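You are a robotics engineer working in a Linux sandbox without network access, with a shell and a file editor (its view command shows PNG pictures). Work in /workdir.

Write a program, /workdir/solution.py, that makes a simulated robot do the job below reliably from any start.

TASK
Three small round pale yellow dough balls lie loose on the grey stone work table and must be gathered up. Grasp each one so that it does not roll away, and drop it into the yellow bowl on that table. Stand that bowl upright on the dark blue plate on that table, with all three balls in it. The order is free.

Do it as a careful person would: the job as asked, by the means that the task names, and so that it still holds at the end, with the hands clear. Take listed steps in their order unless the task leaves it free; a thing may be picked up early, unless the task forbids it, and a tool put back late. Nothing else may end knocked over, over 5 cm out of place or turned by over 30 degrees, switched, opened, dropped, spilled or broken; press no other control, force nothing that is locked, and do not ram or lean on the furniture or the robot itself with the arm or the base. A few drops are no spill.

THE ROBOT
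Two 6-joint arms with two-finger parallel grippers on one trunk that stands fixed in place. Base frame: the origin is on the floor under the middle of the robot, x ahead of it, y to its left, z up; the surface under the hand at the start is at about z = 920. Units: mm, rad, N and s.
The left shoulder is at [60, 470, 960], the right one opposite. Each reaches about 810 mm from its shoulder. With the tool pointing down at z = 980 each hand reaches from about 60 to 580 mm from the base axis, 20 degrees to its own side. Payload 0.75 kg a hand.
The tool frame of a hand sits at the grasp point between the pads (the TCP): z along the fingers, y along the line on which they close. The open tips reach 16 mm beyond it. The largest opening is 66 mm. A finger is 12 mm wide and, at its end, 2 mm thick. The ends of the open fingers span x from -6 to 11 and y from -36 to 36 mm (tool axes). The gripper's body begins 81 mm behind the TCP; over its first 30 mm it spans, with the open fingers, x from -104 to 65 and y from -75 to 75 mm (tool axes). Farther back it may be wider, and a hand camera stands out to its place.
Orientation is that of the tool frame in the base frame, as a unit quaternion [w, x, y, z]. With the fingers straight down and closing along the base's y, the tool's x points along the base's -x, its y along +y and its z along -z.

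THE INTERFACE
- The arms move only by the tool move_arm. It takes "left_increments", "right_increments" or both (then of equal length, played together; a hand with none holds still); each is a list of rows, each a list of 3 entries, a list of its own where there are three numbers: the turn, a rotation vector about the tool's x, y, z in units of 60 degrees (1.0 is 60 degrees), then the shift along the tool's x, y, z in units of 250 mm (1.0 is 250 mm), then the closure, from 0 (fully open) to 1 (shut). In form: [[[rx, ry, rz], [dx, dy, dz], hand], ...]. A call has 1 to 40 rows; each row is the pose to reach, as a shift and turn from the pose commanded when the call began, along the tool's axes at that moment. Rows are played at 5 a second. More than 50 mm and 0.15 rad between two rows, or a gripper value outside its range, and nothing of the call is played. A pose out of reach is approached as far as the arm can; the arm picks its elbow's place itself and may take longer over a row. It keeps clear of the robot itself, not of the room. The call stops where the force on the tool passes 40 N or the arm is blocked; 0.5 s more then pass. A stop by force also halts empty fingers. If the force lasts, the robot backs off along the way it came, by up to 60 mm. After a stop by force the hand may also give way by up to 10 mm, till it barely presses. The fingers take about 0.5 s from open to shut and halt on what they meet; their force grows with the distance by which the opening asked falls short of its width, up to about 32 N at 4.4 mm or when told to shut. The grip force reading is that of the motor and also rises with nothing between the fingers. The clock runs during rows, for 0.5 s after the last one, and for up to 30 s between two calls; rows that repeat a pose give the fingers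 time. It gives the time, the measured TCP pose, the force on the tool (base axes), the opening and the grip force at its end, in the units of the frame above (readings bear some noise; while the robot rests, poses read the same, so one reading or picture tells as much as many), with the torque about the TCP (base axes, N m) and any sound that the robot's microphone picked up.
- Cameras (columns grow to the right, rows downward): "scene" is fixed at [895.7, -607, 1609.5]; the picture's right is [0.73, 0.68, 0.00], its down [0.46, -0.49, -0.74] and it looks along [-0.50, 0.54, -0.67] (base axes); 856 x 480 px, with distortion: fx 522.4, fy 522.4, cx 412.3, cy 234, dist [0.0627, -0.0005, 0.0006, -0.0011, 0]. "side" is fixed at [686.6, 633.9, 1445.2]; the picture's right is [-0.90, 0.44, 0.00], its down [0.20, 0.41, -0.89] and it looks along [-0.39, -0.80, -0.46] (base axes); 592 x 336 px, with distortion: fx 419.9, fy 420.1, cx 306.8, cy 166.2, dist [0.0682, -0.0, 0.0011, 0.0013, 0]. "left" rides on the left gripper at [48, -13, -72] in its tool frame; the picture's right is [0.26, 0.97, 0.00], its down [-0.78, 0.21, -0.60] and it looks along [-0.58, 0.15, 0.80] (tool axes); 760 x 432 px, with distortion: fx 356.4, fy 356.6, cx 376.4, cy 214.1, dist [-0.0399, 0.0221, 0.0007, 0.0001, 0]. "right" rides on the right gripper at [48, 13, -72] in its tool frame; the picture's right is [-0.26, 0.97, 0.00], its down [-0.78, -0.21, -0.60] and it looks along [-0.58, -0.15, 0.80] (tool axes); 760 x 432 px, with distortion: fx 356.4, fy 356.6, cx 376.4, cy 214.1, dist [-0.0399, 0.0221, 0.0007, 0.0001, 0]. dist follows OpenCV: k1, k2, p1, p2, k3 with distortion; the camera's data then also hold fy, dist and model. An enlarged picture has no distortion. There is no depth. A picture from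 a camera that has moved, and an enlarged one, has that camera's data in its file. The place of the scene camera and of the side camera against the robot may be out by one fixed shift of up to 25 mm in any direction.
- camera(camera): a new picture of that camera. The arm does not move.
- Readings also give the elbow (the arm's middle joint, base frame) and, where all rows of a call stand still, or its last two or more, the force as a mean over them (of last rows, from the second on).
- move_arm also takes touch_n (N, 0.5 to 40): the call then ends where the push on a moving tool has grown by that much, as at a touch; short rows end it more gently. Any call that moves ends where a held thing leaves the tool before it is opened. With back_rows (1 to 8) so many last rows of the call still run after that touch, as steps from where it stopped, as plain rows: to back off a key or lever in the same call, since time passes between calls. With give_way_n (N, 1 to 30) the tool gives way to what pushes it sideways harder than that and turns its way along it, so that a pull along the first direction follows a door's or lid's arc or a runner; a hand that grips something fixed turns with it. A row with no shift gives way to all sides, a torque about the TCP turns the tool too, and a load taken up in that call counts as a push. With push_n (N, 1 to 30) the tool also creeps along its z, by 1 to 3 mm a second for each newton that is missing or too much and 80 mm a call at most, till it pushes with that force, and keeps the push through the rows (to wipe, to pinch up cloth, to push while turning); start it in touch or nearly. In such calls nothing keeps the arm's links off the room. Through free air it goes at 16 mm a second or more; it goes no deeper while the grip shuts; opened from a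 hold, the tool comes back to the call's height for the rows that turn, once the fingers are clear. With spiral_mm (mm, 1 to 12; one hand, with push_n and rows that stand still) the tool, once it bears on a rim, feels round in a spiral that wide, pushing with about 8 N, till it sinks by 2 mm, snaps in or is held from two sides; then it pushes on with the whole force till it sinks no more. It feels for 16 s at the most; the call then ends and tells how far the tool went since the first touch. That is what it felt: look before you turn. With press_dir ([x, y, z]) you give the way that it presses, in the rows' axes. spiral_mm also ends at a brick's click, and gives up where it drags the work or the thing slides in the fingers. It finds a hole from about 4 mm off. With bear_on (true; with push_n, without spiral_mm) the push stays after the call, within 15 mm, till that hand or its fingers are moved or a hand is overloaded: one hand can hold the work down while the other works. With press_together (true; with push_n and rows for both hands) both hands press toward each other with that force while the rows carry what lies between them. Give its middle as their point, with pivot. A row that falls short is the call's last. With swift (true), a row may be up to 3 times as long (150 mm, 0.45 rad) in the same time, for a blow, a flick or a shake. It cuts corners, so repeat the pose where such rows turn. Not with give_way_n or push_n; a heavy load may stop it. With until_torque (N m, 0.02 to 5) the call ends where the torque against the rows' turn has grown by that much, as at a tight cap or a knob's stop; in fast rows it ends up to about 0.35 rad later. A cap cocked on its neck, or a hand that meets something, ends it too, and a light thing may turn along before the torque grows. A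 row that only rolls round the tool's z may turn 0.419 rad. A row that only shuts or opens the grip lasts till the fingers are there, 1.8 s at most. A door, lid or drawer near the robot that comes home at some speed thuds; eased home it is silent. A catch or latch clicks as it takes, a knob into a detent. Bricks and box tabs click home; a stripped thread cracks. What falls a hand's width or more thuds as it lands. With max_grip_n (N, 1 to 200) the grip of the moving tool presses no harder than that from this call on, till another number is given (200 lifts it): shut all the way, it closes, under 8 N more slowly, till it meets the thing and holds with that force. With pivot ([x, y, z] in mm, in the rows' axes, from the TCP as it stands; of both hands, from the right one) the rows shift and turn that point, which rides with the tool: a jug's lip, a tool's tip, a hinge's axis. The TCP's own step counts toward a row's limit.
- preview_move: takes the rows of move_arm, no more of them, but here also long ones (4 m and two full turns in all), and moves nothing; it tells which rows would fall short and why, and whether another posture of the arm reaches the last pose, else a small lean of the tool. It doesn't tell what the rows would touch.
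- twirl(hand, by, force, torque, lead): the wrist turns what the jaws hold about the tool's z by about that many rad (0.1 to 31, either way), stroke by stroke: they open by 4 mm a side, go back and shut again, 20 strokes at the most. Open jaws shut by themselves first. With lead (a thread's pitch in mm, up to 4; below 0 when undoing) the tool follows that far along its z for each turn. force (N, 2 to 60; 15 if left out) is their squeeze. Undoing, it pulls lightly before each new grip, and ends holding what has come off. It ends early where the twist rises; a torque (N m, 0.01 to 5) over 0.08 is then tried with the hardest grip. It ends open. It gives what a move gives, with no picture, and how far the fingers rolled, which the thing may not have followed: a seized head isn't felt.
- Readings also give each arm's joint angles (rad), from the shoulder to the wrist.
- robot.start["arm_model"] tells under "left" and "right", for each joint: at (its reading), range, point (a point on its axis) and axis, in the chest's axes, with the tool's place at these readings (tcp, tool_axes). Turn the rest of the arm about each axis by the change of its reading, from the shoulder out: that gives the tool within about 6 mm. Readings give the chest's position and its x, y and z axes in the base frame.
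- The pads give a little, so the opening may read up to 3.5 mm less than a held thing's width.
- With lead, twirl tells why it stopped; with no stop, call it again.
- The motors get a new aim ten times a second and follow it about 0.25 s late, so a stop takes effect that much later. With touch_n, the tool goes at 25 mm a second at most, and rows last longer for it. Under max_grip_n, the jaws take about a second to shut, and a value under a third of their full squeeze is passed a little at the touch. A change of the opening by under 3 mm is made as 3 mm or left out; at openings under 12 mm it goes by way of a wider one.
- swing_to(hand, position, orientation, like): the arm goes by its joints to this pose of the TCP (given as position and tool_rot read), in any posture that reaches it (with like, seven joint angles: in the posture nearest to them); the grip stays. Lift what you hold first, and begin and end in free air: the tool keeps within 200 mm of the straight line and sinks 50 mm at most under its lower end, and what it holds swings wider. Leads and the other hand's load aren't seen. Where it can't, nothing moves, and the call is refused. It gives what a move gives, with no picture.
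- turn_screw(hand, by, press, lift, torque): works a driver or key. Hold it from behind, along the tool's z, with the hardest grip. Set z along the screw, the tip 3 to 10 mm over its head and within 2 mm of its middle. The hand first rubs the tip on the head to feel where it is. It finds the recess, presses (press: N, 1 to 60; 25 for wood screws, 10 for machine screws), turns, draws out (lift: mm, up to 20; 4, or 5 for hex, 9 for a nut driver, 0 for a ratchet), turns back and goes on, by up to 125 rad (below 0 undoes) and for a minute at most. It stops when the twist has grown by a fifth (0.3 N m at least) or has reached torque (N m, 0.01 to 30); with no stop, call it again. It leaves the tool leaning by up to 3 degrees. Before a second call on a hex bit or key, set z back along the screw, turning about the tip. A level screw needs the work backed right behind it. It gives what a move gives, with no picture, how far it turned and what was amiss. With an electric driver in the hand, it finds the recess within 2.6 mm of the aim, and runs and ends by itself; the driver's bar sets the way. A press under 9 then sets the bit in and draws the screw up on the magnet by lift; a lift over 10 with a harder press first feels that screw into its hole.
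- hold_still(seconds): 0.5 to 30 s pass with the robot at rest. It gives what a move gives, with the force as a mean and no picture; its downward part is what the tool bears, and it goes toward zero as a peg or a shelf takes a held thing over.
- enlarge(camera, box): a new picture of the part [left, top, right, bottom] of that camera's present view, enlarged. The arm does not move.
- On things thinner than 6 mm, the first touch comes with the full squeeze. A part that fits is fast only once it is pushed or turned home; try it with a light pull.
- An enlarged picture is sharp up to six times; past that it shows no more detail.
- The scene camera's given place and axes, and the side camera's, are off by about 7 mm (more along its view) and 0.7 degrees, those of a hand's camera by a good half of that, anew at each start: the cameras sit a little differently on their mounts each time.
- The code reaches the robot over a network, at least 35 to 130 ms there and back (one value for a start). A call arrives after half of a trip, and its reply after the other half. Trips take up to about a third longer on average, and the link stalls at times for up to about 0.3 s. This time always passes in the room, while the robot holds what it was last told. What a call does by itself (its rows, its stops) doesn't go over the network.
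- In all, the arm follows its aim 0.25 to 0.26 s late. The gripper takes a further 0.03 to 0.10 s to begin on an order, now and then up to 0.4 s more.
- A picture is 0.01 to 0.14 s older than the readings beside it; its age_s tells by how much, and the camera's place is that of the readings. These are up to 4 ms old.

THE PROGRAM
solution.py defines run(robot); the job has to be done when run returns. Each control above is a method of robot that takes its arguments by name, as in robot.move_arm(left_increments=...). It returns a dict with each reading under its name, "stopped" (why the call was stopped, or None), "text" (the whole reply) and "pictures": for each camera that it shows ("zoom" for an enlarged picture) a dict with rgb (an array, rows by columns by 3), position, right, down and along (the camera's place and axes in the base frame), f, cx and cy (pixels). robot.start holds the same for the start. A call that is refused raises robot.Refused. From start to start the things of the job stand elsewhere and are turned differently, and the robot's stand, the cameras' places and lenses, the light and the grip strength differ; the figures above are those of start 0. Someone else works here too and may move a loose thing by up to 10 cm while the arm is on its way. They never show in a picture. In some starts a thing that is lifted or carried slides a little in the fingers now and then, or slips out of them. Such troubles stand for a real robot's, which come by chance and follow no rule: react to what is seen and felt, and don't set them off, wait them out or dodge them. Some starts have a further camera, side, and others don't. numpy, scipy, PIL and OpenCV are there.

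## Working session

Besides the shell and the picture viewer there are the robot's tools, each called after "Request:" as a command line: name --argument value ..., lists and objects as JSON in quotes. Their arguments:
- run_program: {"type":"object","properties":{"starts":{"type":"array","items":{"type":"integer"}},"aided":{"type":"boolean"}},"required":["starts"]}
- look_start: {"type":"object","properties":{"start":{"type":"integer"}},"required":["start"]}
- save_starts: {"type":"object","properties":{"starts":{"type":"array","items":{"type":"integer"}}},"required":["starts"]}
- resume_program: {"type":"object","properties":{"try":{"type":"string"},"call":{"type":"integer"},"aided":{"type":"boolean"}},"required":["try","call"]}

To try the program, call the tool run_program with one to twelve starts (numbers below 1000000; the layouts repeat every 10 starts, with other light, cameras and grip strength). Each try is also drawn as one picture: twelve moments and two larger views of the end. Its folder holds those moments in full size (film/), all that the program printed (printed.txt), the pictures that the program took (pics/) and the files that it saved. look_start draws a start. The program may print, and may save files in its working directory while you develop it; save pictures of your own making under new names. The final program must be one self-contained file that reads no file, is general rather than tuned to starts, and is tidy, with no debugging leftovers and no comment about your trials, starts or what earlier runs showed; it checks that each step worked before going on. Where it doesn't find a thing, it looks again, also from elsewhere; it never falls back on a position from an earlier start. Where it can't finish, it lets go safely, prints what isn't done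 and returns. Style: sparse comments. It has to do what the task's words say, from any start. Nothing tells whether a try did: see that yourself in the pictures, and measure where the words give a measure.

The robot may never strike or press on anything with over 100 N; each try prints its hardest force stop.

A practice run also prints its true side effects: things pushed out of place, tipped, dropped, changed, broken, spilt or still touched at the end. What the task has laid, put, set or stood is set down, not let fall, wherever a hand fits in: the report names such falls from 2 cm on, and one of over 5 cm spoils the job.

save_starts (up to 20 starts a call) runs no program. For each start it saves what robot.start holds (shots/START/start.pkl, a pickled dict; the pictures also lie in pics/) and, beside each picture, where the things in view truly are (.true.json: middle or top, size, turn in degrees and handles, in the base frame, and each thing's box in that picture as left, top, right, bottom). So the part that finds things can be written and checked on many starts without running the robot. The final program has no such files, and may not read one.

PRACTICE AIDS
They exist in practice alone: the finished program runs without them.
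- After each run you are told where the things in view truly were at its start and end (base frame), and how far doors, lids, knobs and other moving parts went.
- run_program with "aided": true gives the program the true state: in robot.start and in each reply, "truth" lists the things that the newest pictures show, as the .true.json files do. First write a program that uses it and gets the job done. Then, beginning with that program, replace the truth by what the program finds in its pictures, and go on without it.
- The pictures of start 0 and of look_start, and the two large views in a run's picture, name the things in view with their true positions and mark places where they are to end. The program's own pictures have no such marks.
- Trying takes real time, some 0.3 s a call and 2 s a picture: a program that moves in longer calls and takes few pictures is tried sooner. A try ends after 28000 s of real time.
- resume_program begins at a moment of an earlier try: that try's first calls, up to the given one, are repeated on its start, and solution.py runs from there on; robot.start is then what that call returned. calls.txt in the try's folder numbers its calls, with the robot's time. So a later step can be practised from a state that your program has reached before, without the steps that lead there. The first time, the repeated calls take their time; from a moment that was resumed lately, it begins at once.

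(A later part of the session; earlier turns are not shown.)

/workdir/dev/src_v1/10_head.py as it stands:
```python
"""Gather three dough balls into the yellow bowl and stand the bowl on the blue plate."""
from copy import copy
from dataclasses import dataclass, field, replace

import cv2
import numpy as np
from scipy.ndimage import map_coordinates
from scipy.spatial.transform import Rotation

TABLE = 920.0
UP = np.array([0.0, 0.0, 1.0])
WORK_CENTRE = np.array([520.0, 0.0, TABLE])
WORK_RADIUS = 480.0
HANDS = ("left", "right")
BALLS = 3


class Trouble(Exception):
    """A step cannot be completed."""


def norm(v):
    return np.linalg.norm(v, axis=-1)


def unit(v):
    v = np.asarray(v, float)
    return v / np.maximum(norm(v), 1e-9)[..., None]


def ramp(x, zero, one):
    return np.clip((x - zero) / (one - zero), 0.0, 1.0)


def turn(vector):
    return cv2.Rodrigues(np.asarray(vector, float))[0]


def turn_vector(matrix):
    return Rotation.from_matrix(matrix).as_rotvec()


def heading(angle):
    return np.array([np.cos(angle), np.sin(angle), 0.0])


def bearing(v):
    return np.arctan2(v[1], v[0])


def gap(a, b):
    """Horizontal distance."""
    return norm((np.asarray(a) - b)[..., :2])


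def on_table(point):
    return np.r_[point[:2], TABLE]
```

View /workdir/dev/z.png

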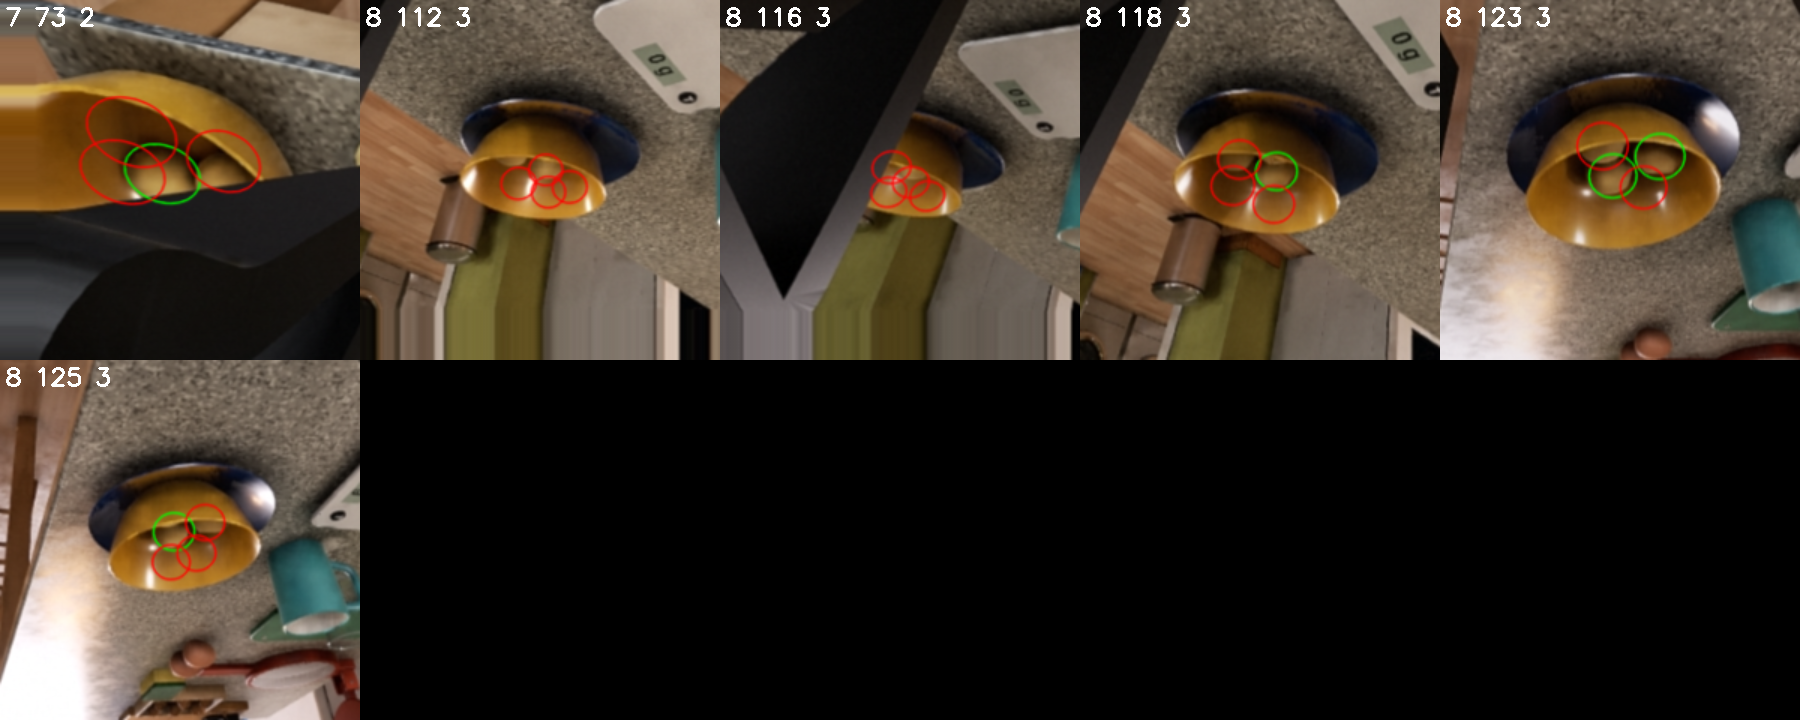

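```bash
cd /workdir && cat src/10_head.py src/20_vision.py
```

```text
"""Gather three dough balls into the yellow bowl and stand the bowl on the blue plate."""
from contextlib import suppress
from copy import copy
from dataclasses import dataclass, field, replace
from functools import partial

import cv2
import numpy as np
from scipy.ndimage import map_coordinates
from scipy.spatial.transform import Rotation

TABLE = 920.0
UP = np.array([0.0, 0.0, 1.0])
WORK_CENTRE = np.array([520.0, 0.0, TABLE])
WORK_RADIUS = 480.0
HANDS = ("left", "right")
BALLS = 3


class Trouble(Exception):
    """A step cannot be completed."""


def norm(v):
    return np.linalg.norm(v, axis=-1)


def unit(v):
    v = np.asarray(v, float)
    return v / np.maximum(norm(v), 1e-9)[..., None]


def ramp(x, zero, one):
    return np.clip((x - zero) / (one - zero), 0.0, 1.0)


def turn(vector):
    return cv2.Rodrigues(np.asarray(vector, float))[0]


def turn_vector(matrix):
    return Rotation.from_matrix(matrix).as_rotvec()


def heading(angle):
    return np.array([np.cos(angle), np.sin(angle), 0.0])


def bearing(v):
    return np.arctan2(v[1], v[0])


def gap(a, b):
    """Horizontal distance."""
    return norm((np.asarray(a) - b)[..., :2])


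def grid(steps, heights):
    return np.stack(np.meshgrid(steps, steps, heights), axis=-1).reshape(-1, 3).astype(float)


def on_table(point):
    return np.r_[point[:2], TABLE]


# ---------------------------------------------------------------- seeing


@dataclass
class Shape:
    """A round thing, as rings (radius, height) over the middle of its foot."""

    colour: str
    edge: str
    rings: np.ndarray
    oval: float
    detail: int

    @property
    def radius(self):
        return self.rings[:, 0].max()

    @property
    def height(self):
        return self.rings[:, 1].max()


EQUATOR = 14.0
ARC = np.radians(np.linspace(-55, 90, 14))
BALL = Shape("dough", "dough", np.c_[19.8 * np.cos(ARC), EQUATOR + 17.0 * np.sin(ARC)], 0.005, 72)
BOWL = Shape("bowl", "glaze",
             np.array([[41, 0], [50, 9], [58, 19], [65, 33], [70, 47], [73.4, 59], [72.5, 61]]), 0.017, 180)
PLATE = Shape("plate", "plate", np.array([[55, 0], [95.5, 21], [95, 24]]), 0.018, 180)
WALL_SLOPE = np.radians(18)
BOWL_FLOOR = 8.0
PLATE_FLOOR = 11.0
FINGER_END = np.array([[11.9, 9.8, -4.0], [8.2, 0.0, 16.0], [-2.1, 0.0, 16.0], [-5.9, 0.0, -4.0]])


@dataclass
class Sighting:
    foot: np.ndarray
    up: np.ndarray
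    support: float = 0.0
    shown: float = 0.0
    quality: float = 0.0


class View:
    """One picture, with its camera and soft maps of the colours that matter."""

    def __init__(self, picture, shift=0.0, fixed=False):
        self.origin = np.array(picture["position"], float) + shift
        self.axes = unit([picture[k] for k in ("right", "down", "along")])
        self.focal = np.array([picture["f"], picture.get("fy", picture["f"])])
        self.centre = np.array([picture["cx"], picture["cy"]])
        self.dist = np.array(picture.get("dist", np.zeros(5)), float)
        self.fixed = fixed
        rgb = cv2.GaussianBlur(np.asarray(picture["rgb"], np.float32), (0, 0), 1.0)
        self.size = np.array(rgb.shape[1::-1])
        r, g, b = np.moveaxis(np.log(rgb + 10) - self.colour_cast(rgb), 2, 0)
        yellow, red = g - b, r - g
        gold = yellow - red
        light = rgb.max(axis=2)
        lit = ramp(light, 25, 45)
        self.maps = {
            "light": np.log(light + 20),
            "gold": gold,
            "red": red,
            "dough": ramp(gold, 0.13, 0.25) * ramp(gold, 0.66, 0.50) * ramp(red, -0.10, -0.03)
            * ramp(red, 0.45, 0.33) * lit,
            "bowl": ramp(gold, 0.25, 0.55) * ramp(yellow, 0.50, 0.85) * ramp(red, 0.0, 0.10),
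            "glaze": ramp(gold, 0.10, 0.34) * ramp(red, -0.05, 0.03) * lit,
            "plate": ramp(yellow, 0.08, -0.20) * ramp(gold, 0.10, -0.02),
            "stone": ramp(gold, 0.26, 0.18) * ramp(red, 0.26, 0.20) * ramp(yellow, -0.2, -0.1) * lit,
            "hidden": ramp(light, 52, 32) * ramp(yellow, -0.12, -0.02) * ramp(yellow, 0.44, 0.32),
        }

    def colour_cast(self, rgb):
        """By how much the stone of the table is off its usual colour."""
        pixels = self.project(WORK_CENTRE + grid(np.arange(-240, 241, 8), [0]))
        columns, rows = pixels[self.covers(pixels)].astype(int).T
        r, g, b = np.log(rgb[rows, columns] + 10).T
        red, gold = r - g - 0.08, 2 * g - r - b - 0.08
        stone = (g > 4.2) & (np.abs(red) < 0.14) & (np.abs(gold) < 0.11)
        if stone.sum() < 40:
            return 0.0
        return np.array([np.median(red[stone]), 0, -np.median((red + gold)[stone])])

    def project(self, points):
        local = (points - self.origin) @ self.axes.T
        ahead = local[..., 2:] > 5
        xy = np.clip(local[..., :2] / np.where(ahead, local[..., 2:], 1), -3, 3)
        x, y = xy[..., 0], xy[..., 1]
        k1, k2, p1, p2 = self.dist[:4]
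        r2 = x * x + y * y
        bent = xy * (1 + k1 * r2 + k2 * r2 * r2)[..., None] + np.stack(
            [2 * p1 * x * y + p2 * (r2 + 2 * x * x), 2 * p2 * x * y + p1 * (r2 + 2 * y * y)], axis=-1)
        return np.where(ahead, bent * self.focal + self.centre, -1e4)

    def pixel_size(self, points):
        return (points - self.origin) @ self.axes[2] / self.focal[0]

    def covers(self, pixels, margin=1):
        return ((pixels >= margin) & (pixels <= self.size - 1 - margin)).all(axis=-1)

    def sample(self, name, pixels):
        return map_coordinates(self.maps[name], [pixels[..., 1], pixels[..., 0]], order=1, mode="nearest")

    def hidden(self, pixels):
        return np.maximum(self.sample("hidden", pixels), ~self.covers(pixels))

    def region(self, points):
        """The part of the picture that the hull of these points covers."""
        pixels = self.project(points)
        pixels = np.clip(pixels[pixels[:, 0] > -9e3], -3e3, 3e3).astype(np.int32)
        mask = np.zeros(self.size[::-1], np.uint8)
        return cv2.fillConvexPoly(mask, cv2.convexHull(pixels), 1) if len(pixels) > 2 else mask

    def silhouette(self, shape, foot, grow, up=UP):
        points, normals = self.outline(shape, foot, up, 40)
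        return self.region(points + normals * grow)

    def without(self, mask):
        """This view with a part of it left out of account."""
        view = copy(self)
        view.maps = dict(self.maps, hidden=np.maximum(self.maps["hidden"], mask))
        return view

    def outline(self, shape, feet, up, count):
        """Points of the silhouette, and the normals of the sight planes that touch it there."""
        feet = feet[..., None, :]
        sight = unit(feet + up * shape.height / 2 - self.origin)
        across = unit(np.cross(sight, up + 0.01 * self.axes[1]))
        steep = np.minimum(np.abs(sight @ up), 1)[..., None]
        aspect = np.minimum(1, steep + np.sqrt(1 - steep ** 2) * shape.height / (2 * shape.radius))
        angle = np.linspace(0, 2 * np.pi, count, endpoint=False)[:, None]
        normals = spokes = unit(across * aspect * np.cos(angle) + np.cross(sight, across) * np.sin(angle))
        for _ in range(3):
            rise = normals @ up
            flat = normals - rise[..., None] * up
            ring = shape.rings[(np.stack([norm(flat), rise], axis=-1) @ shape.rings.T).argmax(axis=-1)]
            points = feet + unit(flat) * ring[..., :1] + up * ring[..., 1:]
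            rays = points - self.origin
            lean = (rays * spokes).sum(-1) / np.maximum((rays * sight).sum(-1), 1)
            normals = unit(spokes - sight * lean[..., None])
        return points, normals

    def search(self, shape, around, reach, most):
        """The places near a given one where the picture looks most like the shape, best first."""
        feet = around + grid(np.arange(-reach, reach + 1, max(3.0, shape.radius / 9, reach / 130)), [0])
        middles = feet + UP * shape.height / 2
        probes = np.array([heading(2.4 * k) * np.sqrt((k + 1) / 12) for k in range(10)]) * shape.radius
        keep = self.covers(self.project(middles), -self.size[1] / 3) & (gap(feet, around) <= reach)
        keep &= self.sample(shape.colour, self.project(middles[:, None] + probes)).max(axis=1) > 0.5
        feet, middles = feet[keep], middles[keep, None]
        if not len(feet):
            return []
        points, normals = self.outline(shape, feet, UP, 20 if len(feet) > 500 else 60)
        band = 3.0 + shape.radius / 12
        inner, outer, core = (self.project(p) for p in (
            points - normals * band, points + normals * band, (points + 1.5 * middles) / 2.5))
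        clear = 1 - np.maximum(self.hidden(inner), self.hidden(outer))
        edge = self.sample(shape.colour, inner) - self.sample(shape.colour, outer)
        filled = np.maximum(self.sample(shape.colour, core), self.hidden(core)).mean(axis=1)
        score = (edge * clear).mean(axis=1) / (0.7 * clear.mean(axis=1) + 0.3) * (0.5 + 0.5 * filled)
        places = []
        while len(places) < most and score.max() > 0.18:
            places.append(feet[score.argmax()])
            score[gap(feet, places[-1]) < 1.2 * shape.radius] = 0
        return places

    def edges(self, shape, foot, up, width):
        """Where the shape's colour ends, sought across its expected silhouette, and how much of that is in view."""
        points, normals = self.outline(shape, foot, up, shape.detail)
        offsets = np.linspace(-width, width, 41)
        pixels = self.project(points[:, None] + normals[:, None] * offsets[:, None])
        colour, hidden = self.sample(shape.edge, pixels), self.hidden(pixels)
        if shape is not BALL:
            glare = ramp(self.sample("light", pixels), 5.2, 5.4)
            colour = np.maximum(colour, glare * np.maximum.accumulate(colour[:, ::-1], axis=1)[:, ::-1])
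        kernel = np.r_[np.ones(6), 0, -np.ones(6)] / 6
        step = np.array([np.correlate(row, kernel) for row in colour])
        best = step.argmax(axis=1)
        rows, window = np.arange(len(best))[:, None], best[:, None] + np.arange(13)
        levels = colour[rows, window]
        high, low = levels[:, :3].mean(axis=1), levels[:, -3:].mean(axis=1)
        share = np.clip((levels.mean(axis=1) - low) / np.maximum(high - low, 0.1), 0, 1)
        shift = offsets[best] + (13 * share - 0.5) * width / 20
        found = (hidden[rows, window].mean(axis=1) < 0.25) & (step.max(axis=1) > 0.35)
        return points[found], normals[found], shift[found], (found | (hidden[:, 14:27].mean(axis=1) < 0.25)).mean()

    def fit(self, shape, start, slack=12.0, lean=0.05, stray=50.0, up=UP):
        """Fit the silhouette, starting from a pose that may be off in height (slack), tilt (lean) and place (stray)."""
        foot, tilt, oval = np.array(start, float), np.zeros(3), np.zeros(2)
        pixel = self.pixel_size(foot)
        noise = max(0.45, 0.6 * pixel, shape.radius / 110)
        prior = 1 / np.array([stray, stray, slack, lean, lean, shape.oval, shape.oval])
        for share in (3.0, 2.0, 1.5, 1.0, 1.0, 1.0):
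            axis = unit(up + tilt)
            width = max(share * (2.5 + shape.radius / 18), 7 * pixel)
            points, normals, shift, shown = self.edges(shape, foot, axis, width)
            if len(shift) < 12:
                return None
            arms = points - foot
            angle = 2 * np.arctan2(normals[:, 1], normals[:, 0])
            bulge = np.c_[np.cos(angle), np.sin(angle)] * (gap(normals, 0) * gap(arms, 0))[:, None]
            rock = normals[:, :2] * arms[:, 2:] - arms[:, :2] * normals[:, 2:]
            design, wanted = np.c_[normals, rock, bulge], shift - bulge @ oval
            pull = prior * np.r_[start - foot, -tilt[:2], -oval]
            # Glossy walls lose their colour when seen edge-on, so rims count for more.
            trust = np.where((shape is BALL) | (arms @ axis > 0.8 * shape.height), 1.0, 0.4)
            weight = np.ones(len(shift))
            for _ in range(6):
                scale = trust * weight / (noise * np.sqrt(shape.detail / 18))
                system = np.vstack([design * scale[:, None], np.diag(prior)])
                change = np.linalg.lstsq(system, np.r_[wanted * scale, pull], rcond=None)[0]
                miss = trust * (wanted - design @ change) / noise
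                weight = 1 / (1 + (miss / (1.5 * share)) ** 2)
            foot, oval = foot + change[:3], oval + change[5:]
            tilt[:2] += change[3:5]
        return Sighting(foot, unit(up + tilt), (np.abs(miss) < 2.5).sum() / shape.detail, shown)

    def quality(self, shape, seen):
        """How far the colours in and around a fitted silhouette bear it out, from 0 to 1."""
        points, normals = self.outline(shape, seen.foot, seen.up, 48)
        middle = seen.foot + seen.up * shape.height / 2
        core = self.project(np.vstack([middle + (points - middle) * share for share in (0.3, 0.6, 0.82)]))
        ring = self.project(np.vstack([points + normals * 8, points + normals * 15]))
        inside, outside = 1 - self.hidden(core), 1 - self.hidden(ring)
        if seen.support < 0.2 or inside.mean() < 0.12 or outside.mean() < 0.2:
            return 0.0
        filled = np.average(self.sample(shape.edge, core), weights=inside)
        spill = np.average(self.sample(shape.colour, ring), weights=outside)
        agrees = min(1.0, seen.support / max(outside.mean(), 0.4))
        if shape is not BALL:
            return agrees * ramp(filled, 0.3, 0.75) * ramp(spill, 0.45, 0.1)
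        stone, glaze, plate = (np.average(self.sample(name, ring), weights=outside)
                               for name in ("stone", "bowl", "plate"))
        ground = ramp(stone + plate, 0.2, 0.7) * ramp(glaze, 0.3, 0.03)
        return agrees * ramp(filled, 0.5, 0.9) * np.interp(ground, [0, 1], [0.3 if self.fixed else 0.65, 1])

    def fits(self, shape, places, **priors):
        for place in places:
            seen = self.fit(shape, place, **priors)
            if seen is None or norm(seen.foot - place) > 50:
                continue
            seen.quality = self.quality(shape, seen)
            if self.fixed:
                # From afar the known height of the table tells the distance better than the size does.
                ray = seen.foot + UP * shape.height * 0.7 - self.origin
                seen.foot = seen.foot + ray * (place[2] - seen.foot[2]) / ray[2]
            yield seen

    def sightings(self, shape, around, reach, most, **priors):
        """Things of this shape near a place, the most convincing first."""
        distinct = []
        fits = self.fits(shape, self.search(shape, around, reach, most), **priors)
        for seen in sorted(fits, key=lambda seen: -seen.quality):
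            if seen.quality > 0.3 and all(gap(seen.foot, s.foot) > 1.5 * shape.radius for s in distinct):
                distinct.append(seen)
        return distinct

    def find(self, shape, around, reach, **priors):
        found = [seen for seen in self.sightings(shape, around, reach, 3, **priors) if seen.quality > 0.42]
        return max(found, key=lambda seen: seen.quality - gap(seen.foot, around) / (2 * reach), default=None)

    def glimpse(self, shape, around, reach, **priors):
        """A thing that is known to be about, of which little may show."""
        places = [around] + self.search(shape, around, reach, 2)
        found = [seen for seen in self.fits(shape, places, **{"slack": 5.0, "stray": 12.0} | priors)
                 if seen.support > max(0.08, 0.5 * seen.shown) and gap(seen.foot, around) < reach + 10]
        return max(found, key=lambda seen: seen.support * (1 - gap(seen.foot, around) / (4 * reach)), default=None)

    def contents(self, bowl):
        """The balls in the bowl, from its foot; unlike glare they have sharp edges and an even colour."""
        mouth = self.region(bowl + UP * BOWL.height + [heading(angle) * 67 for angle in np.arange(0, 6.3, 0.2)])
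        view = self.without(1 - mouth)
        view.maps["hidden"] = 1.0 - mouth

        def share(values, points):
            shown = 1 - view.hidden(view.project(points))
            return (values * shown).sum(axis=1) / np.maximum(shown.sum(axis=1), 0.55 * shown.shape[1])

        spots = grid(np.arange(-46, 47, 2), [BOWL_FLOOR, BOWL_FLOOR + 20])
        spots = spots[gap(spots, 0) < 46]
        middles = (bowl + spots + UP * BALL.height / 2)[:, None]
        points, normals = self.outline(BALL, bowl + spots, UP, 24)
        across = points[:, :, None] + normals[:, :, None] * np.arange(-6, 7, 1.5)[:, None]
        light = self.sample("light", self.project(across))
        steps = light[..., :-2] - light[..., 2:]
        sharp = np.abs(steps[..., 2:-2] - (steps[..., :-4] + steps[..., 4:]) / 2).max(axis=-1)
        core = np.hstack([middles + (points - middles) * part for part in (0.2, 0.5, 0.75)])
        gold = self.sample("gold", self.project(core))
        usual = np.percentile(gold, 35, axis=1, keepdims=True)
        even = ramp(np.abs(gold - usual), 0.12, 0.05) * ramp(usual, 0.1, 0.2) * ramp(usual, 0.7, 0.55)
        score = share(ramp(sharp, 0.03, 0.10), points) * share(even, core)
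        pixels, balls = self.project(middles[:, 0]), []
        self.scores = []
        while len(balls) < 4 and score.max() > 0.0:
            balls.append(spots[score.argmax()])
            self.scores.append(score.max())
            score[norm(pixels - pixels[score.argmax()]) * self.pixel_size(bowl) < 26] = 0
        return balls

    def sag(self, foot, up, pinch):
        """By how much a bowl that is pinched at its rim hangs lower than in this pose."""
        evidence = (self.maps["glaze"] - 0.4) * (1 - self.maps["hidden"])
        down = -UP - heading(bearing(pinch - foot)) * np.tan(WALL_SLOPE)
        return max(range(-20, 45, 2), key=lambda sag: (evidence * self.silhouette(BOWL, foot + down * sag, 0, up)).sum())

    def mount_error(self, position, axes, opening):
        """How far a hand camera sits from its stated place, by where the finger ends appear."""
        points, normals = [], []
        for side in (-1, 1):
            corners = position + ((FINGER_END + [0, opening / 2, 0]) * [1, side, 1]) @ axes.T
            pixels = self.project(corners)
            for i in range(3):
                normal = unit((pixels[i + 1] - pixels[i])[::-1] * [1, -1])
                normal *= np.sign(normal @ (pixels[i] + pixels[i + 1] - 2 * pixels.mean(axis=0)))
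                points.append(np.linspace(corners[i], corners[i + 1], 12)[1:-1])
                normals.append(np.tile(normal, (10, 1)))
        points, normals = np.vstack(points), np.vstack(normals)
        shift = np.zeros(3)
        for span, step, band in ((13.5, 1.5, 5.0), (2.0, 0.5, 2.5), (0.75, 0.25, 1.2)):
            steps = np.arange(-span, span + 0.01, step)
            shifts = shift + grid(steps, steps)
            pixels = self.project(points - (shifts @ axes.T)[:, None])
            contrast = self.sample("light", pixels + band * normals) - self.sample("light", pixels - band * normals)
            best = np.tanh(contrast / 0.7).mean(axis=1).argmax()
            shift = shifts[best]
        sharp = (contrast[best] > 0.12).reshape(6, 10).mean(axis=1)
        return shift if sharp.min() >= 0.5 and sharp.mean() > 0.85 else None


class Clutter:
    """The other things on the table, as one picture shows them: bright tall ones and smooth flat ones."""

    def __init__(self, view, known):
        self.view = view = copy(view)
        maps, pixel = view.maps, view.pixel_size(WORK_CENTRE)
        grain = cv2.GaussianBlur(np.abs(maps["light"] - cv2.GaussianBlur(maps["light"], (0, 0), 2)), (0, 0), 2)
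        stone = maps["stone"] > 0.5
        table = stone & (view.silhouette(PLATE, WORK_CENTRE, 100) > 0)
        usual = np.percentile(grain[table], 60) if table.any() else 0.0
        masks = {"tall": ((maps["gold"] > 0.42) & (maps["hidden"] < 0.5), 10),
                 "flat": (stone & (grain < 0.45 * usual) & (maps["gold"] < 0.1), 35)}
        other = sum((view.silhouette(shape, foot, 6) for shape, foot in known), np.zeros_like(stone)) == 0
        view.maps = {}
        for name, (mask, least) in masks.items():
            disc = cv2.getStructuringElement(cv2.MORPH_ELLIPSE, (max(3, int(least / pixel)),) * 2)
            mask = cv2.morphologyEx((mask & other).astype(np.uint8), cv2.MORPH_OPEN, disc)
            view.maps[name] = cv2.distanceTransform(1 - mask, cv2.DIST_L2, 5)

    def nearness(self, name, points, within):
        pixels = self.view.project(points)
        distance = self.view.sample(name, pixels) * self.view.pixel_size(points)
        return ramp(distance, within, 0) * self.view.covers(pixels)
```

```bash
cd /workdir && cat src/30_arm.py src/40_plan.py
```

```text
# ---------------------------------------------------------------- moving

OPEN = 66.0
WRIST = 200.0
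STRETCH = 595.0
TRAVEL_HEIGHT = TABLE + 230
JOINTS = [0, 1, 3, 4, 5, 6]


def tool_axes(azimuth, tilt):
    """Fingers down, leaning by tilt toward the azimuth, and closing level across it."""
    z = heading(azimuth) * np.sin(tilt) - UP * np.cos(tilt)
    y = heading(azimuth + np.pi / 2)
    return np.column_stack([np.cross(y, z), y, z])


def finger_points(opening, side, depths):
    points = []
    for back in depths:
        wide, thick = min(5 + 0.33 * back, 25), min(2 + 0.49 * back, 42)
        points += [[3 + x, side * (opening / 2 + y), 16 - back]
                   for x in np.linspace(-wide, wide, 3) for y in np.linspace(0, thick, 2 if thick < 16 else 3)]
    return np.array(points)


def gripper_points(opening):
    """Points on the fingers, the rail and both camera housings, in the tool frame."""
    parts = [finger_points(opening, side, range(0, 97, 12)) for side in (-1, 1)]
    for xs, ys, zs in (((-28, 0, 28), np.linspace(-75, 75, 9), (-81, -111)),
                       ((-104, -80, -55), (-22, 0, 22), (-90, -125)),
                       ((42, 54, 65), (-25, -8, 8, 25), (-68, -90))):
        parts.append(np.stack(np.meshgrid(xs, ys, zs), axis=-1).reshape(-1, 3))
    return np.vstack(parts)


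class Link:
    """The robot and its latest readings."""

    def __init__(self, robot):
        self.robot = robot
        self.readings = robot.start

    def move(self, **arguments):
        try:
            self.readings = self.robot.move_arm(**arguments)
        except self.robot.Refused as refusal:
            raise Trouble(f"a move was refused ({refusal})") from refusal
        return self.readings

    def picture(self, camera):
        return self.robot.camera(camera=camera)["pictures"][camera]


class Arm:
    """One arm, with its kinematics, its joint friction and its camera."""

    def __init__(self, link, hand):
        self.link, self.hand = link, hand
        start = link.robot.start
        model, chest = start["arm_model"][hand], np.array(start["chest position"])
        self.home = np.array(model["at"])[JOINTS]
        self.limits = np.array(model["range"])[JOINTS]
        self.pivots = np.array(model["point"])[JOINTS] + chest
        self.hinges = unit(np.array(model["axis"])[JOINTS])
        self.tool = np.array(model["tcp"]) + chest, Rotation.from_matrix(np.transpose(model["tool_axes"])).as_matrix()
        self.shoulder = self.pivots[1]
        self.bias = np.zeros(6)
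        self.closure = 1 - min(self.width / OPEN, 1)
        self.aim = self.forward(self.joints + self.lag(self.joints, 0.3))[:2]
        self.mount = View(start["pictures"][hand]).mount_error(self.position, self.axes, self.width)
        self.parked = False

    @property
    def position(self):
        return np.array(self.link.readings[f"{self.hand}_position"])

    @property
    def axes(self):
        return Rotation.from_quat(np.roll(self.link.readings[f"{self.hand}_tool_rot"], -1)).as_matrix()

    @property
    def width(self):
        return self.link.readings[f"{self.hand}_width"]

    @property
    def joints(self):
        read = np.array(self.link.readings[f"{self.hand}_joint angles"])[JOINTS]
        solved = self.inverse(self.position, self.axes, read)
        return read if solved is None else solved

    def forward(self, joints):
        axes, shift, hinges, pivots = np.eye(3), np.zeros(3), [], []
        for hinge, pivot, angle in zip(self.hinges, self.pivots, joints - self.home):
            hinges.append(axes @ hinge)
            pivots.append(axes @ pivot + shift)
            step = turn(hinge * angle)
            shift, axes = shift + axes @ (pivot - step @ pivot), axes @ step
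        position = axes @ self.tool[0] + shift
        return position, axes @ self.tool[1], np.c_[np.cross(hinges, position - pivots), hinges].T

    def inverse(self, position, axes, joints):
        joints = np.array(joints)
        for _ in range(40):
            at, turned, jacobian = self.forward(joints)
            error = np.r_[position - at, turn_vector(axes @ turned.T)]
            if norm(error[:3]) < 0.01 and norm(error[3:]) < 1e-4:
                inside = (joints > self.limits[:, 0] + 0.02) & (joints < self.limits[:, 1] - 0.02)
                return joints if inside.all() else None
            step = np.linalg.lstsq(jacobian, error, rcond=None)[0]
            joints += step * min(1, 0.3 / np.abs(step).max())
            joints[2] = max(joints[2], 0.25)
        return None

    def stretch(self, positions, axes):
        return norm(positions - WRIST * axes[..., 2] - self.shoulder)

    def within_reach(self, position, axes):
        """The position, drawn in toward the shoulder as far as need be."""
        wrist = position - WRIST * axes[:, 2] - self.shoulder
        excess = gap(wrist, 0) - np.sqrt(max(STRETCH ** 2 - wrist[2] ** 2, 0))
        return position - heading(bearing(wrist)) * max(excess, 0)

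    def play(self, joints):
        """Half the dead band of each joint; at the shoulder it grows with the lever."""
        lever = gap(self.forward(joints)[0], self.shoulder)
        return np.array([2.2, 6 + lever / 42, 7.5, 2.2, 2.5, 2.5]) / 1000

    def lag(self, joints, sense):
        """By how much the aim must lead each joint that moves in this sense."""
        play = self.play(joints)
        return self.bias + sense * play - np.array([0, play[1] + 0.003, play[2], 0, 0, 0])

    def follow(self, poses, step=25.0):
        """Pass through the poses on straight lines; False if the robot stopped on the way."""
        first = joints = anchor = self.joints
        aimed = self.inverse(*self.aim, joints)
        sense = np.zeros(6) if aimed is None else np.clip(
            (aimed - joints - self.lag(joints, 0)) / self.play(joints), -1, 1)
        position, axes, aims = self.position, self.axes, []
        for goal, goal_axes in poses:
            goal, swing = self.within_reach(goal, goal_axes), turn_vector(axes.T @ goal_axes)
            count = int(max(1, np.ceil(norm(goal - position) / step), np.ceil(norm(swing) * 250 / step)))
            for share in np.arange(1, count + 1) / count:
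                turned = axes @ turn(swing * share)
                solved = self.inverse(self.within_reach(position + (goal - position) * share, turned), turned, joints)
                if solved is None:
                    continue
                joints = solved
                moving = np.abs(joints - anchor) > 0.002
                sense, anchor = np.where(moving, np.sign(joints - anchor), sense), np.where(moving, joints, anchor)
                aims.append(self.forward(joints + self.lag(joints, sense))[:2])
            position, axes = goal, goal_axes
        if solved is None:
            raise Trouble(f"a pose is beyond the joints of the {self.hand} arm")
        self.parked = False
        if not self.send(aims + aims[-1:]):
            return False
        reached = self.joints
        driven = (np.abs(joints - first) > 0.002) | (np.abs(joints - reached) > 0.003)
        self.bias = np.clip(self.bias + 0.7 * driven * (joints - reached), -0.06, 0.06)
        return True

    def send(self, aims, **options):
        """Play the aims as rows; False if the robot stopped for good."""
        retries = 4
        while aims:
            dense = [self.aim]
            for position, axes in aims:
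                last, last_axes = dense[-1]
                swing = turn_vector(last_axes.T @ axes)
                count = int(max(norm(position - last) / 45, norm(swing) / 0.14)) + 1
                dense += [(last + (position - last) * k / count, last_axes @ turn(swing * k / count))
                          for k in range(1, count + 1)]
            (origin, frame), batch, before = self.aim, dense[1:41], self.position
            rows = [[(turn_vector(frame.T @ axes) / (np.pi / 3)).tolist(),
                     (frame.T @ (position - origin) / 250).tolist(), self.closure] for position, axes in batch]
            stop = self.link.move(**{f"{self.hand}_increments": rows}, **options)["stopped"]
            self.aim, aims = batch[-1], dense[41:]
            if stop:
                self.aim = self.position, self.axes
                # Near full stretch the joints' friction alone can read as a push.
                doubtful = "force" in stop and self.stretch(*self.aim) > 550 and norm(self.position - before) > 2
                if not (doubtful and retries):
                    print(f"The {self.hand} arm stopped: {stop}")
                    return False
                passed = np.argmin([norm(position - self.position) for position, _ in batch])
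                aims, retries = dense[min(passed + 2, len(batch)):], retries - 1
        return True

    def go(self, position, axes, tolerance=4.0, step=20.0, via=()):
        """Move to a pose and work off what friction leaves of the way."""
        position = self.within_reach(position, axes)
        for attempt in range(4):
            if not self.follow([*(via if attempt == 0 else ()), (position, axes)], step):
                raise Trouble(f"the {self.hand} arm was stopped")
            if norm(self.position - position) < tolerance:
                return

    def travel(self, position, axes):
        """Go to a pose by way of the free space over the things."""
        via = []
        if gap(self.position, position) > 120:
            height = max(TRAVEL_HEIGHT, position[2])
            via = [(np.r_[self.position[:2], height], self.axes), (np.r_[position[:2], height], axes)]
        self.go(position, axes, 12.0, 35.0, via)

    def back_out(self, distance, step=15.0):
        self.follow([(self.position - distance * self.axes[:, 2], self.axes)], step)

    def press_down(self, position, axes):
        """Lower a load onto what lies at or above this height, then stop pushing."""
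        bias = self.bias
        self.follow([(position, axes)], 5.0)
        self.bias = bias
        self.send([self.forward(self.joints + self.lag(self.joints, 0))[:2]])

    def set_opening(self, opening, force=200.0):
        self.closure = float(1 - opening / OPEN)
        self.send([self.aim] * 2, max_grip_n=force)

    def look(self):
        picture = self.link.picture(self.hand)
        if self.mount is None and self.width > 50:
            self.mount = View(picture).mount_error(self.position, self.axes, self.width)
        view = View(picture, 0.0 if self.mount is None else self.axes @ self.mount)
        for side in (-1, 1):
            ends = (FINGER_END + [0, self.width / 2, 0]) * [1, side, 1]
            ends = np.vstack([ends, ends[[0, 3]] + 2 * (ends[[0, 3]] - ends[[1, 2]])])
            view = view.without(cv2.dilate(view.region(self.position + ends @ self.axes.T), np.ones((7, 7))))
        return view


# ---------------------------------------------------------------- planning

HOLD = np.array([3.0, 0.0, 6.5])
BALL_OPENING = 60.0
RELEASE_OPENING = 50.0
RIM_OPENING = 30.0
PINCH_DEPTH = 27.0
BOWL_LIFT = 42.0


@dataclass
class Plan:
    """A tool pose, given from the foot of the thing that it is meant for."""

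    cost: float
    offset: np.ndarray
    axes: np.ndarray


def wall_distance(points, shape, foot):
    local = np.stack([gap(points, foot), points[..., 2] - foot[2]], axis=-1)[..., None, :]
    starts, spans = shape.rings[:-1], np.diff(shape.rings, axis=0)
    share = np.clip(((local - starts) * spans).sum(-1) / (spans ** 2).sum(-1), 0, 1)
    return norm(local - starts - spans * share[..., None]).min(axis=-1)


def leaning_axes(arm, target, swings, tilts):
    """Tool axes that lean away from the shoulder, with a small cost for the less natural ones."""
    away = bearing(target - arm.shoulder)
    pairs = np.radians([(swing, tilt) for swing in swings for tilt in tilts])
    axes = np.array([tool_axes(away + swing, tilt) for swing, tilt in pairs])
    return axes, 0.15 * pairs[:, 0] ** 2 + 1.5 * (pairs[:, 1] - 0.2) ** 2


def rim_pose(side, swing, flip, up=UP):
    """The offset and axes for pinching the bowl's wall on one side, swung about the wall's normal."""
    out, along = heading(side), heading(side + np.pi / 2)
    down = -out * np.sin(WALL_SLOPE) - UP * np.cos(WALL_SLOPE)
    y = flip * np.cross(along, down)
    z = down * np.cos(swing) + along * np.sin(swing)
    axes = np.column_stack([np.cross(y, z), y, z])
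    lean = turn(np.cross(UP, up))
    tips = out * 71.5 + UP * BOWL.height + down * 5 + z * (PINCH_DEPTH - 5) / np.cos(swing)
    return lean @ (tips - axes @ [3, 0, 14]), lean @ axes


def best_plan(arm, foot, costs, offsets, axes):
    for i in np.argsort(costs)[:20]:
        if np.isfinite(costs[i]) and arm.inverse(foot + offsets[i], axes[i], arm.joints) is not None:
            return Plan(costs[i], offsets[i], axes[i])
    return None


@dataclass
class World:
    """Where the things are; the balls in the bowl are given from its foot."""

    bowl: np.ndarray = None
    plate: np.ndarray = None
    loose: list = field(default_factory=list)
    inside: list = field(default_factory=list)
    refuted: list = field(default_factory=list)
    bowl_up: np.ndarray = field(default_factory=UP.copy)
    clutter: Clutter = None

    @property
    def served(self):
        return self.bowl is not None and self.plate is not None and gap(self.bowl, self.plate) < 90

    def obstacles(self):
        things = [(BOWL, self.bowl), (PLATE, self.plate)] + [(BALL, ball.foot) for ball in self.loose]
        return [(shape, foot) for shape, foot in things if foot is not None]

    def pose_costs(self, arm, positions, axes, opening, handled=None, lift=0.0):
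        """What speaks against each pose and the way into it; infinite where it cannot be had."""
        stretch = arm.stretch(positions + UP * lift, axes)
        costs = np.full(len(positions), np.inf)
        usable = stretch < STRETCH - 2
        if not usable.any():
            return costs
        body = np.vstack([gripper_points(opening) - [0, 0, back] for back in (0, 18, 45)])
        points = positions[usable, None] + body @ axes[usable].transpose(0, 2, 1)
        height = points[..., 2] - TABLE
        clear = height[:, body[:, 2] < -40].min(axis=1)
        for shape, foot in self.obstacles():
            if shape is not BALL or handled is None or gap(foot, handled) > 25:
                distance = (norm(points - foot - UP * EQUATOR) - BALL.radius if shape is BALL
                            else wall_distance(points, shape, foot))
                clear = np.minimum(clear, distance.min(axis=1))
        cost = 1.6 * ramp(stretch[usable], 550, STRETCH) + 5 * ramp(clear, 22, 0) ** 2
        cost += 2.0 * (self.clutter.nearness("tall", points, 30) * ramp(height, 200, 150)).max(axis=1)
        cost += 1.5 * (self.clutter.nearness("flat", points, 45) * ramp(height, 35, 20)).max(axis=1)
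        costs[usable] = np.where(clear > 4, cost, np.inf)
        return costs

    def plan_grasp(self, arm, foot):
        axes, costs = leaning_axes(arm, foot, range(-90, 91, 15), range(0, 49, 4))
        offsets = UP * EQUATOR - axes @ HOLD
        costs += self.pose_costs(arm, foot + offsets, axes, BALL_OPENING, handled=foot, lift=10)
        return best_plan(arm, foot, costs, offsets, axes)

    def plan_release(self, arm):
        """Where to let go of a ball: low over a free part of the bowl's floor."""
        axes, costs = leaning_axes(arm, self.bowl, (-30, 0, 30), range(4, 53, 6))
        away = bearing(self.bowl - arm.shoulder)
        spots = np.array([heading(away + angle) * 20 for angle in np.arange(6) * np.pi / 3])
        crowding = sum((ramp(gap(spots, ball), 45, 0) for ball in self.inside), np.zeros(len(spots)))
        lowest = BOWL_FLOOR + EQUATOR + (BALL.height + 3 if self.inside else 8)
        i, j, rise = (a.ravel() for a in np.meshgrid(range(len(axes)), range(len(spots)), (0, 8, 16, 26, 38)))
        offsets = spots[j] + UP * (lowest + rise)[:, None] - axes[i] @ HOLD
        costs = costs[i] + 2 * crowding[j] + rise / 15
        costs += self.pose_costs(arm, self.bowl + offsets, axes[i], RELEASE_OPENING)
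        return best_plan(arm, self.bowl, costs, offsets, axes[i])

    def stand_poses(self, arm, offsets, axes):
        """Costs and poses on the plate, also with the bowl tipped back about its heel, which gains reach."""
        foot = self.plate + UP * PLATE_FLOOR
        back = heading(bearing(arm.shoulder - foot))
        heel, leans = back * BOWL.rings[0, 0], np.radians([0, 6, 12, 17])
        tips = np.array([turn(np.cross(UP, back) * lean) for lean in leans])
        costs = np.repeat(25 * leans ** 2, len(offsets))
        offsets = (heel + (offsets - heel) @ tips.transpose(0, 2, 1)).reshape(-1, 3)
        axes = (tips[:, None] @ axes).reshape(-1, 3, 3)
        costs += replace(self, bowl=None).pose_costs(arm, foot + offsets, axes, RIM_OPENING, lift=30)
        return costs, offsets, axes

    def plan_rim(self, arm):
        """A pinch of the rim that also serves for standing the bowl on the plate."""
        away = bearing(self.bowl - arm.shoulder)
        choices = np.array([(away + side, swing, flip) for side in np.radians(range(-180, 180, 15))
                            for swing in np.radians(range(-40, 41, 10)) for flip in (-1, 1)])
        offsets, axes = map(np.array, zip(*(rim_pose(*choice, self.bowl_up) for choice in choices)))
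        costs = 4 * choices[:, 1] ** 2 + 0.3 * (1 + axes[:, :, 0] @ heading(away)) ** 2
        for ball in self.inside:
            costs += 2 * ramp(norm(offsets + 16 * axes[:, :, 2] - ball - UP * EQUATOR), 45, 25)
        costs += replace(self, bowl=None).pose_costs(arm, self.bowl + offsets, axes, RIM_OPENING, lift=BOWL_LIFT)
        spin = turn(UP * (bearing(self.plate - arm.shoulder) - away))
        costs += self.stand_poses(arm, offsets @ spin.T, spin @ axes)[0].reshape(-1, len(costs)).min(axis=0)
        return best_plan(arm, self.bowl, costs, offsets, axes)

    def plan_stand(self, arm, grip, origin):
        """How to turn the held bowl on its way to the plate."""
        swings = np.radians(range(-60, 61, 10))
        turned = bearing(self.plate - arm.shoulder) - bearing(origin - arm.shoulder)
        spins = np.array([turn(UP * (turned + swing)) for swing in swings])
        costs, offsets, axes = self.stand_poses(arm, spins @ grip.offset, spins @ grip.axes)
        return best_plan(arm, self.plate + UP * PLATE_FLOOR, costs + np.resize(swings ** 2, len(costs)), offsets, axes)
```

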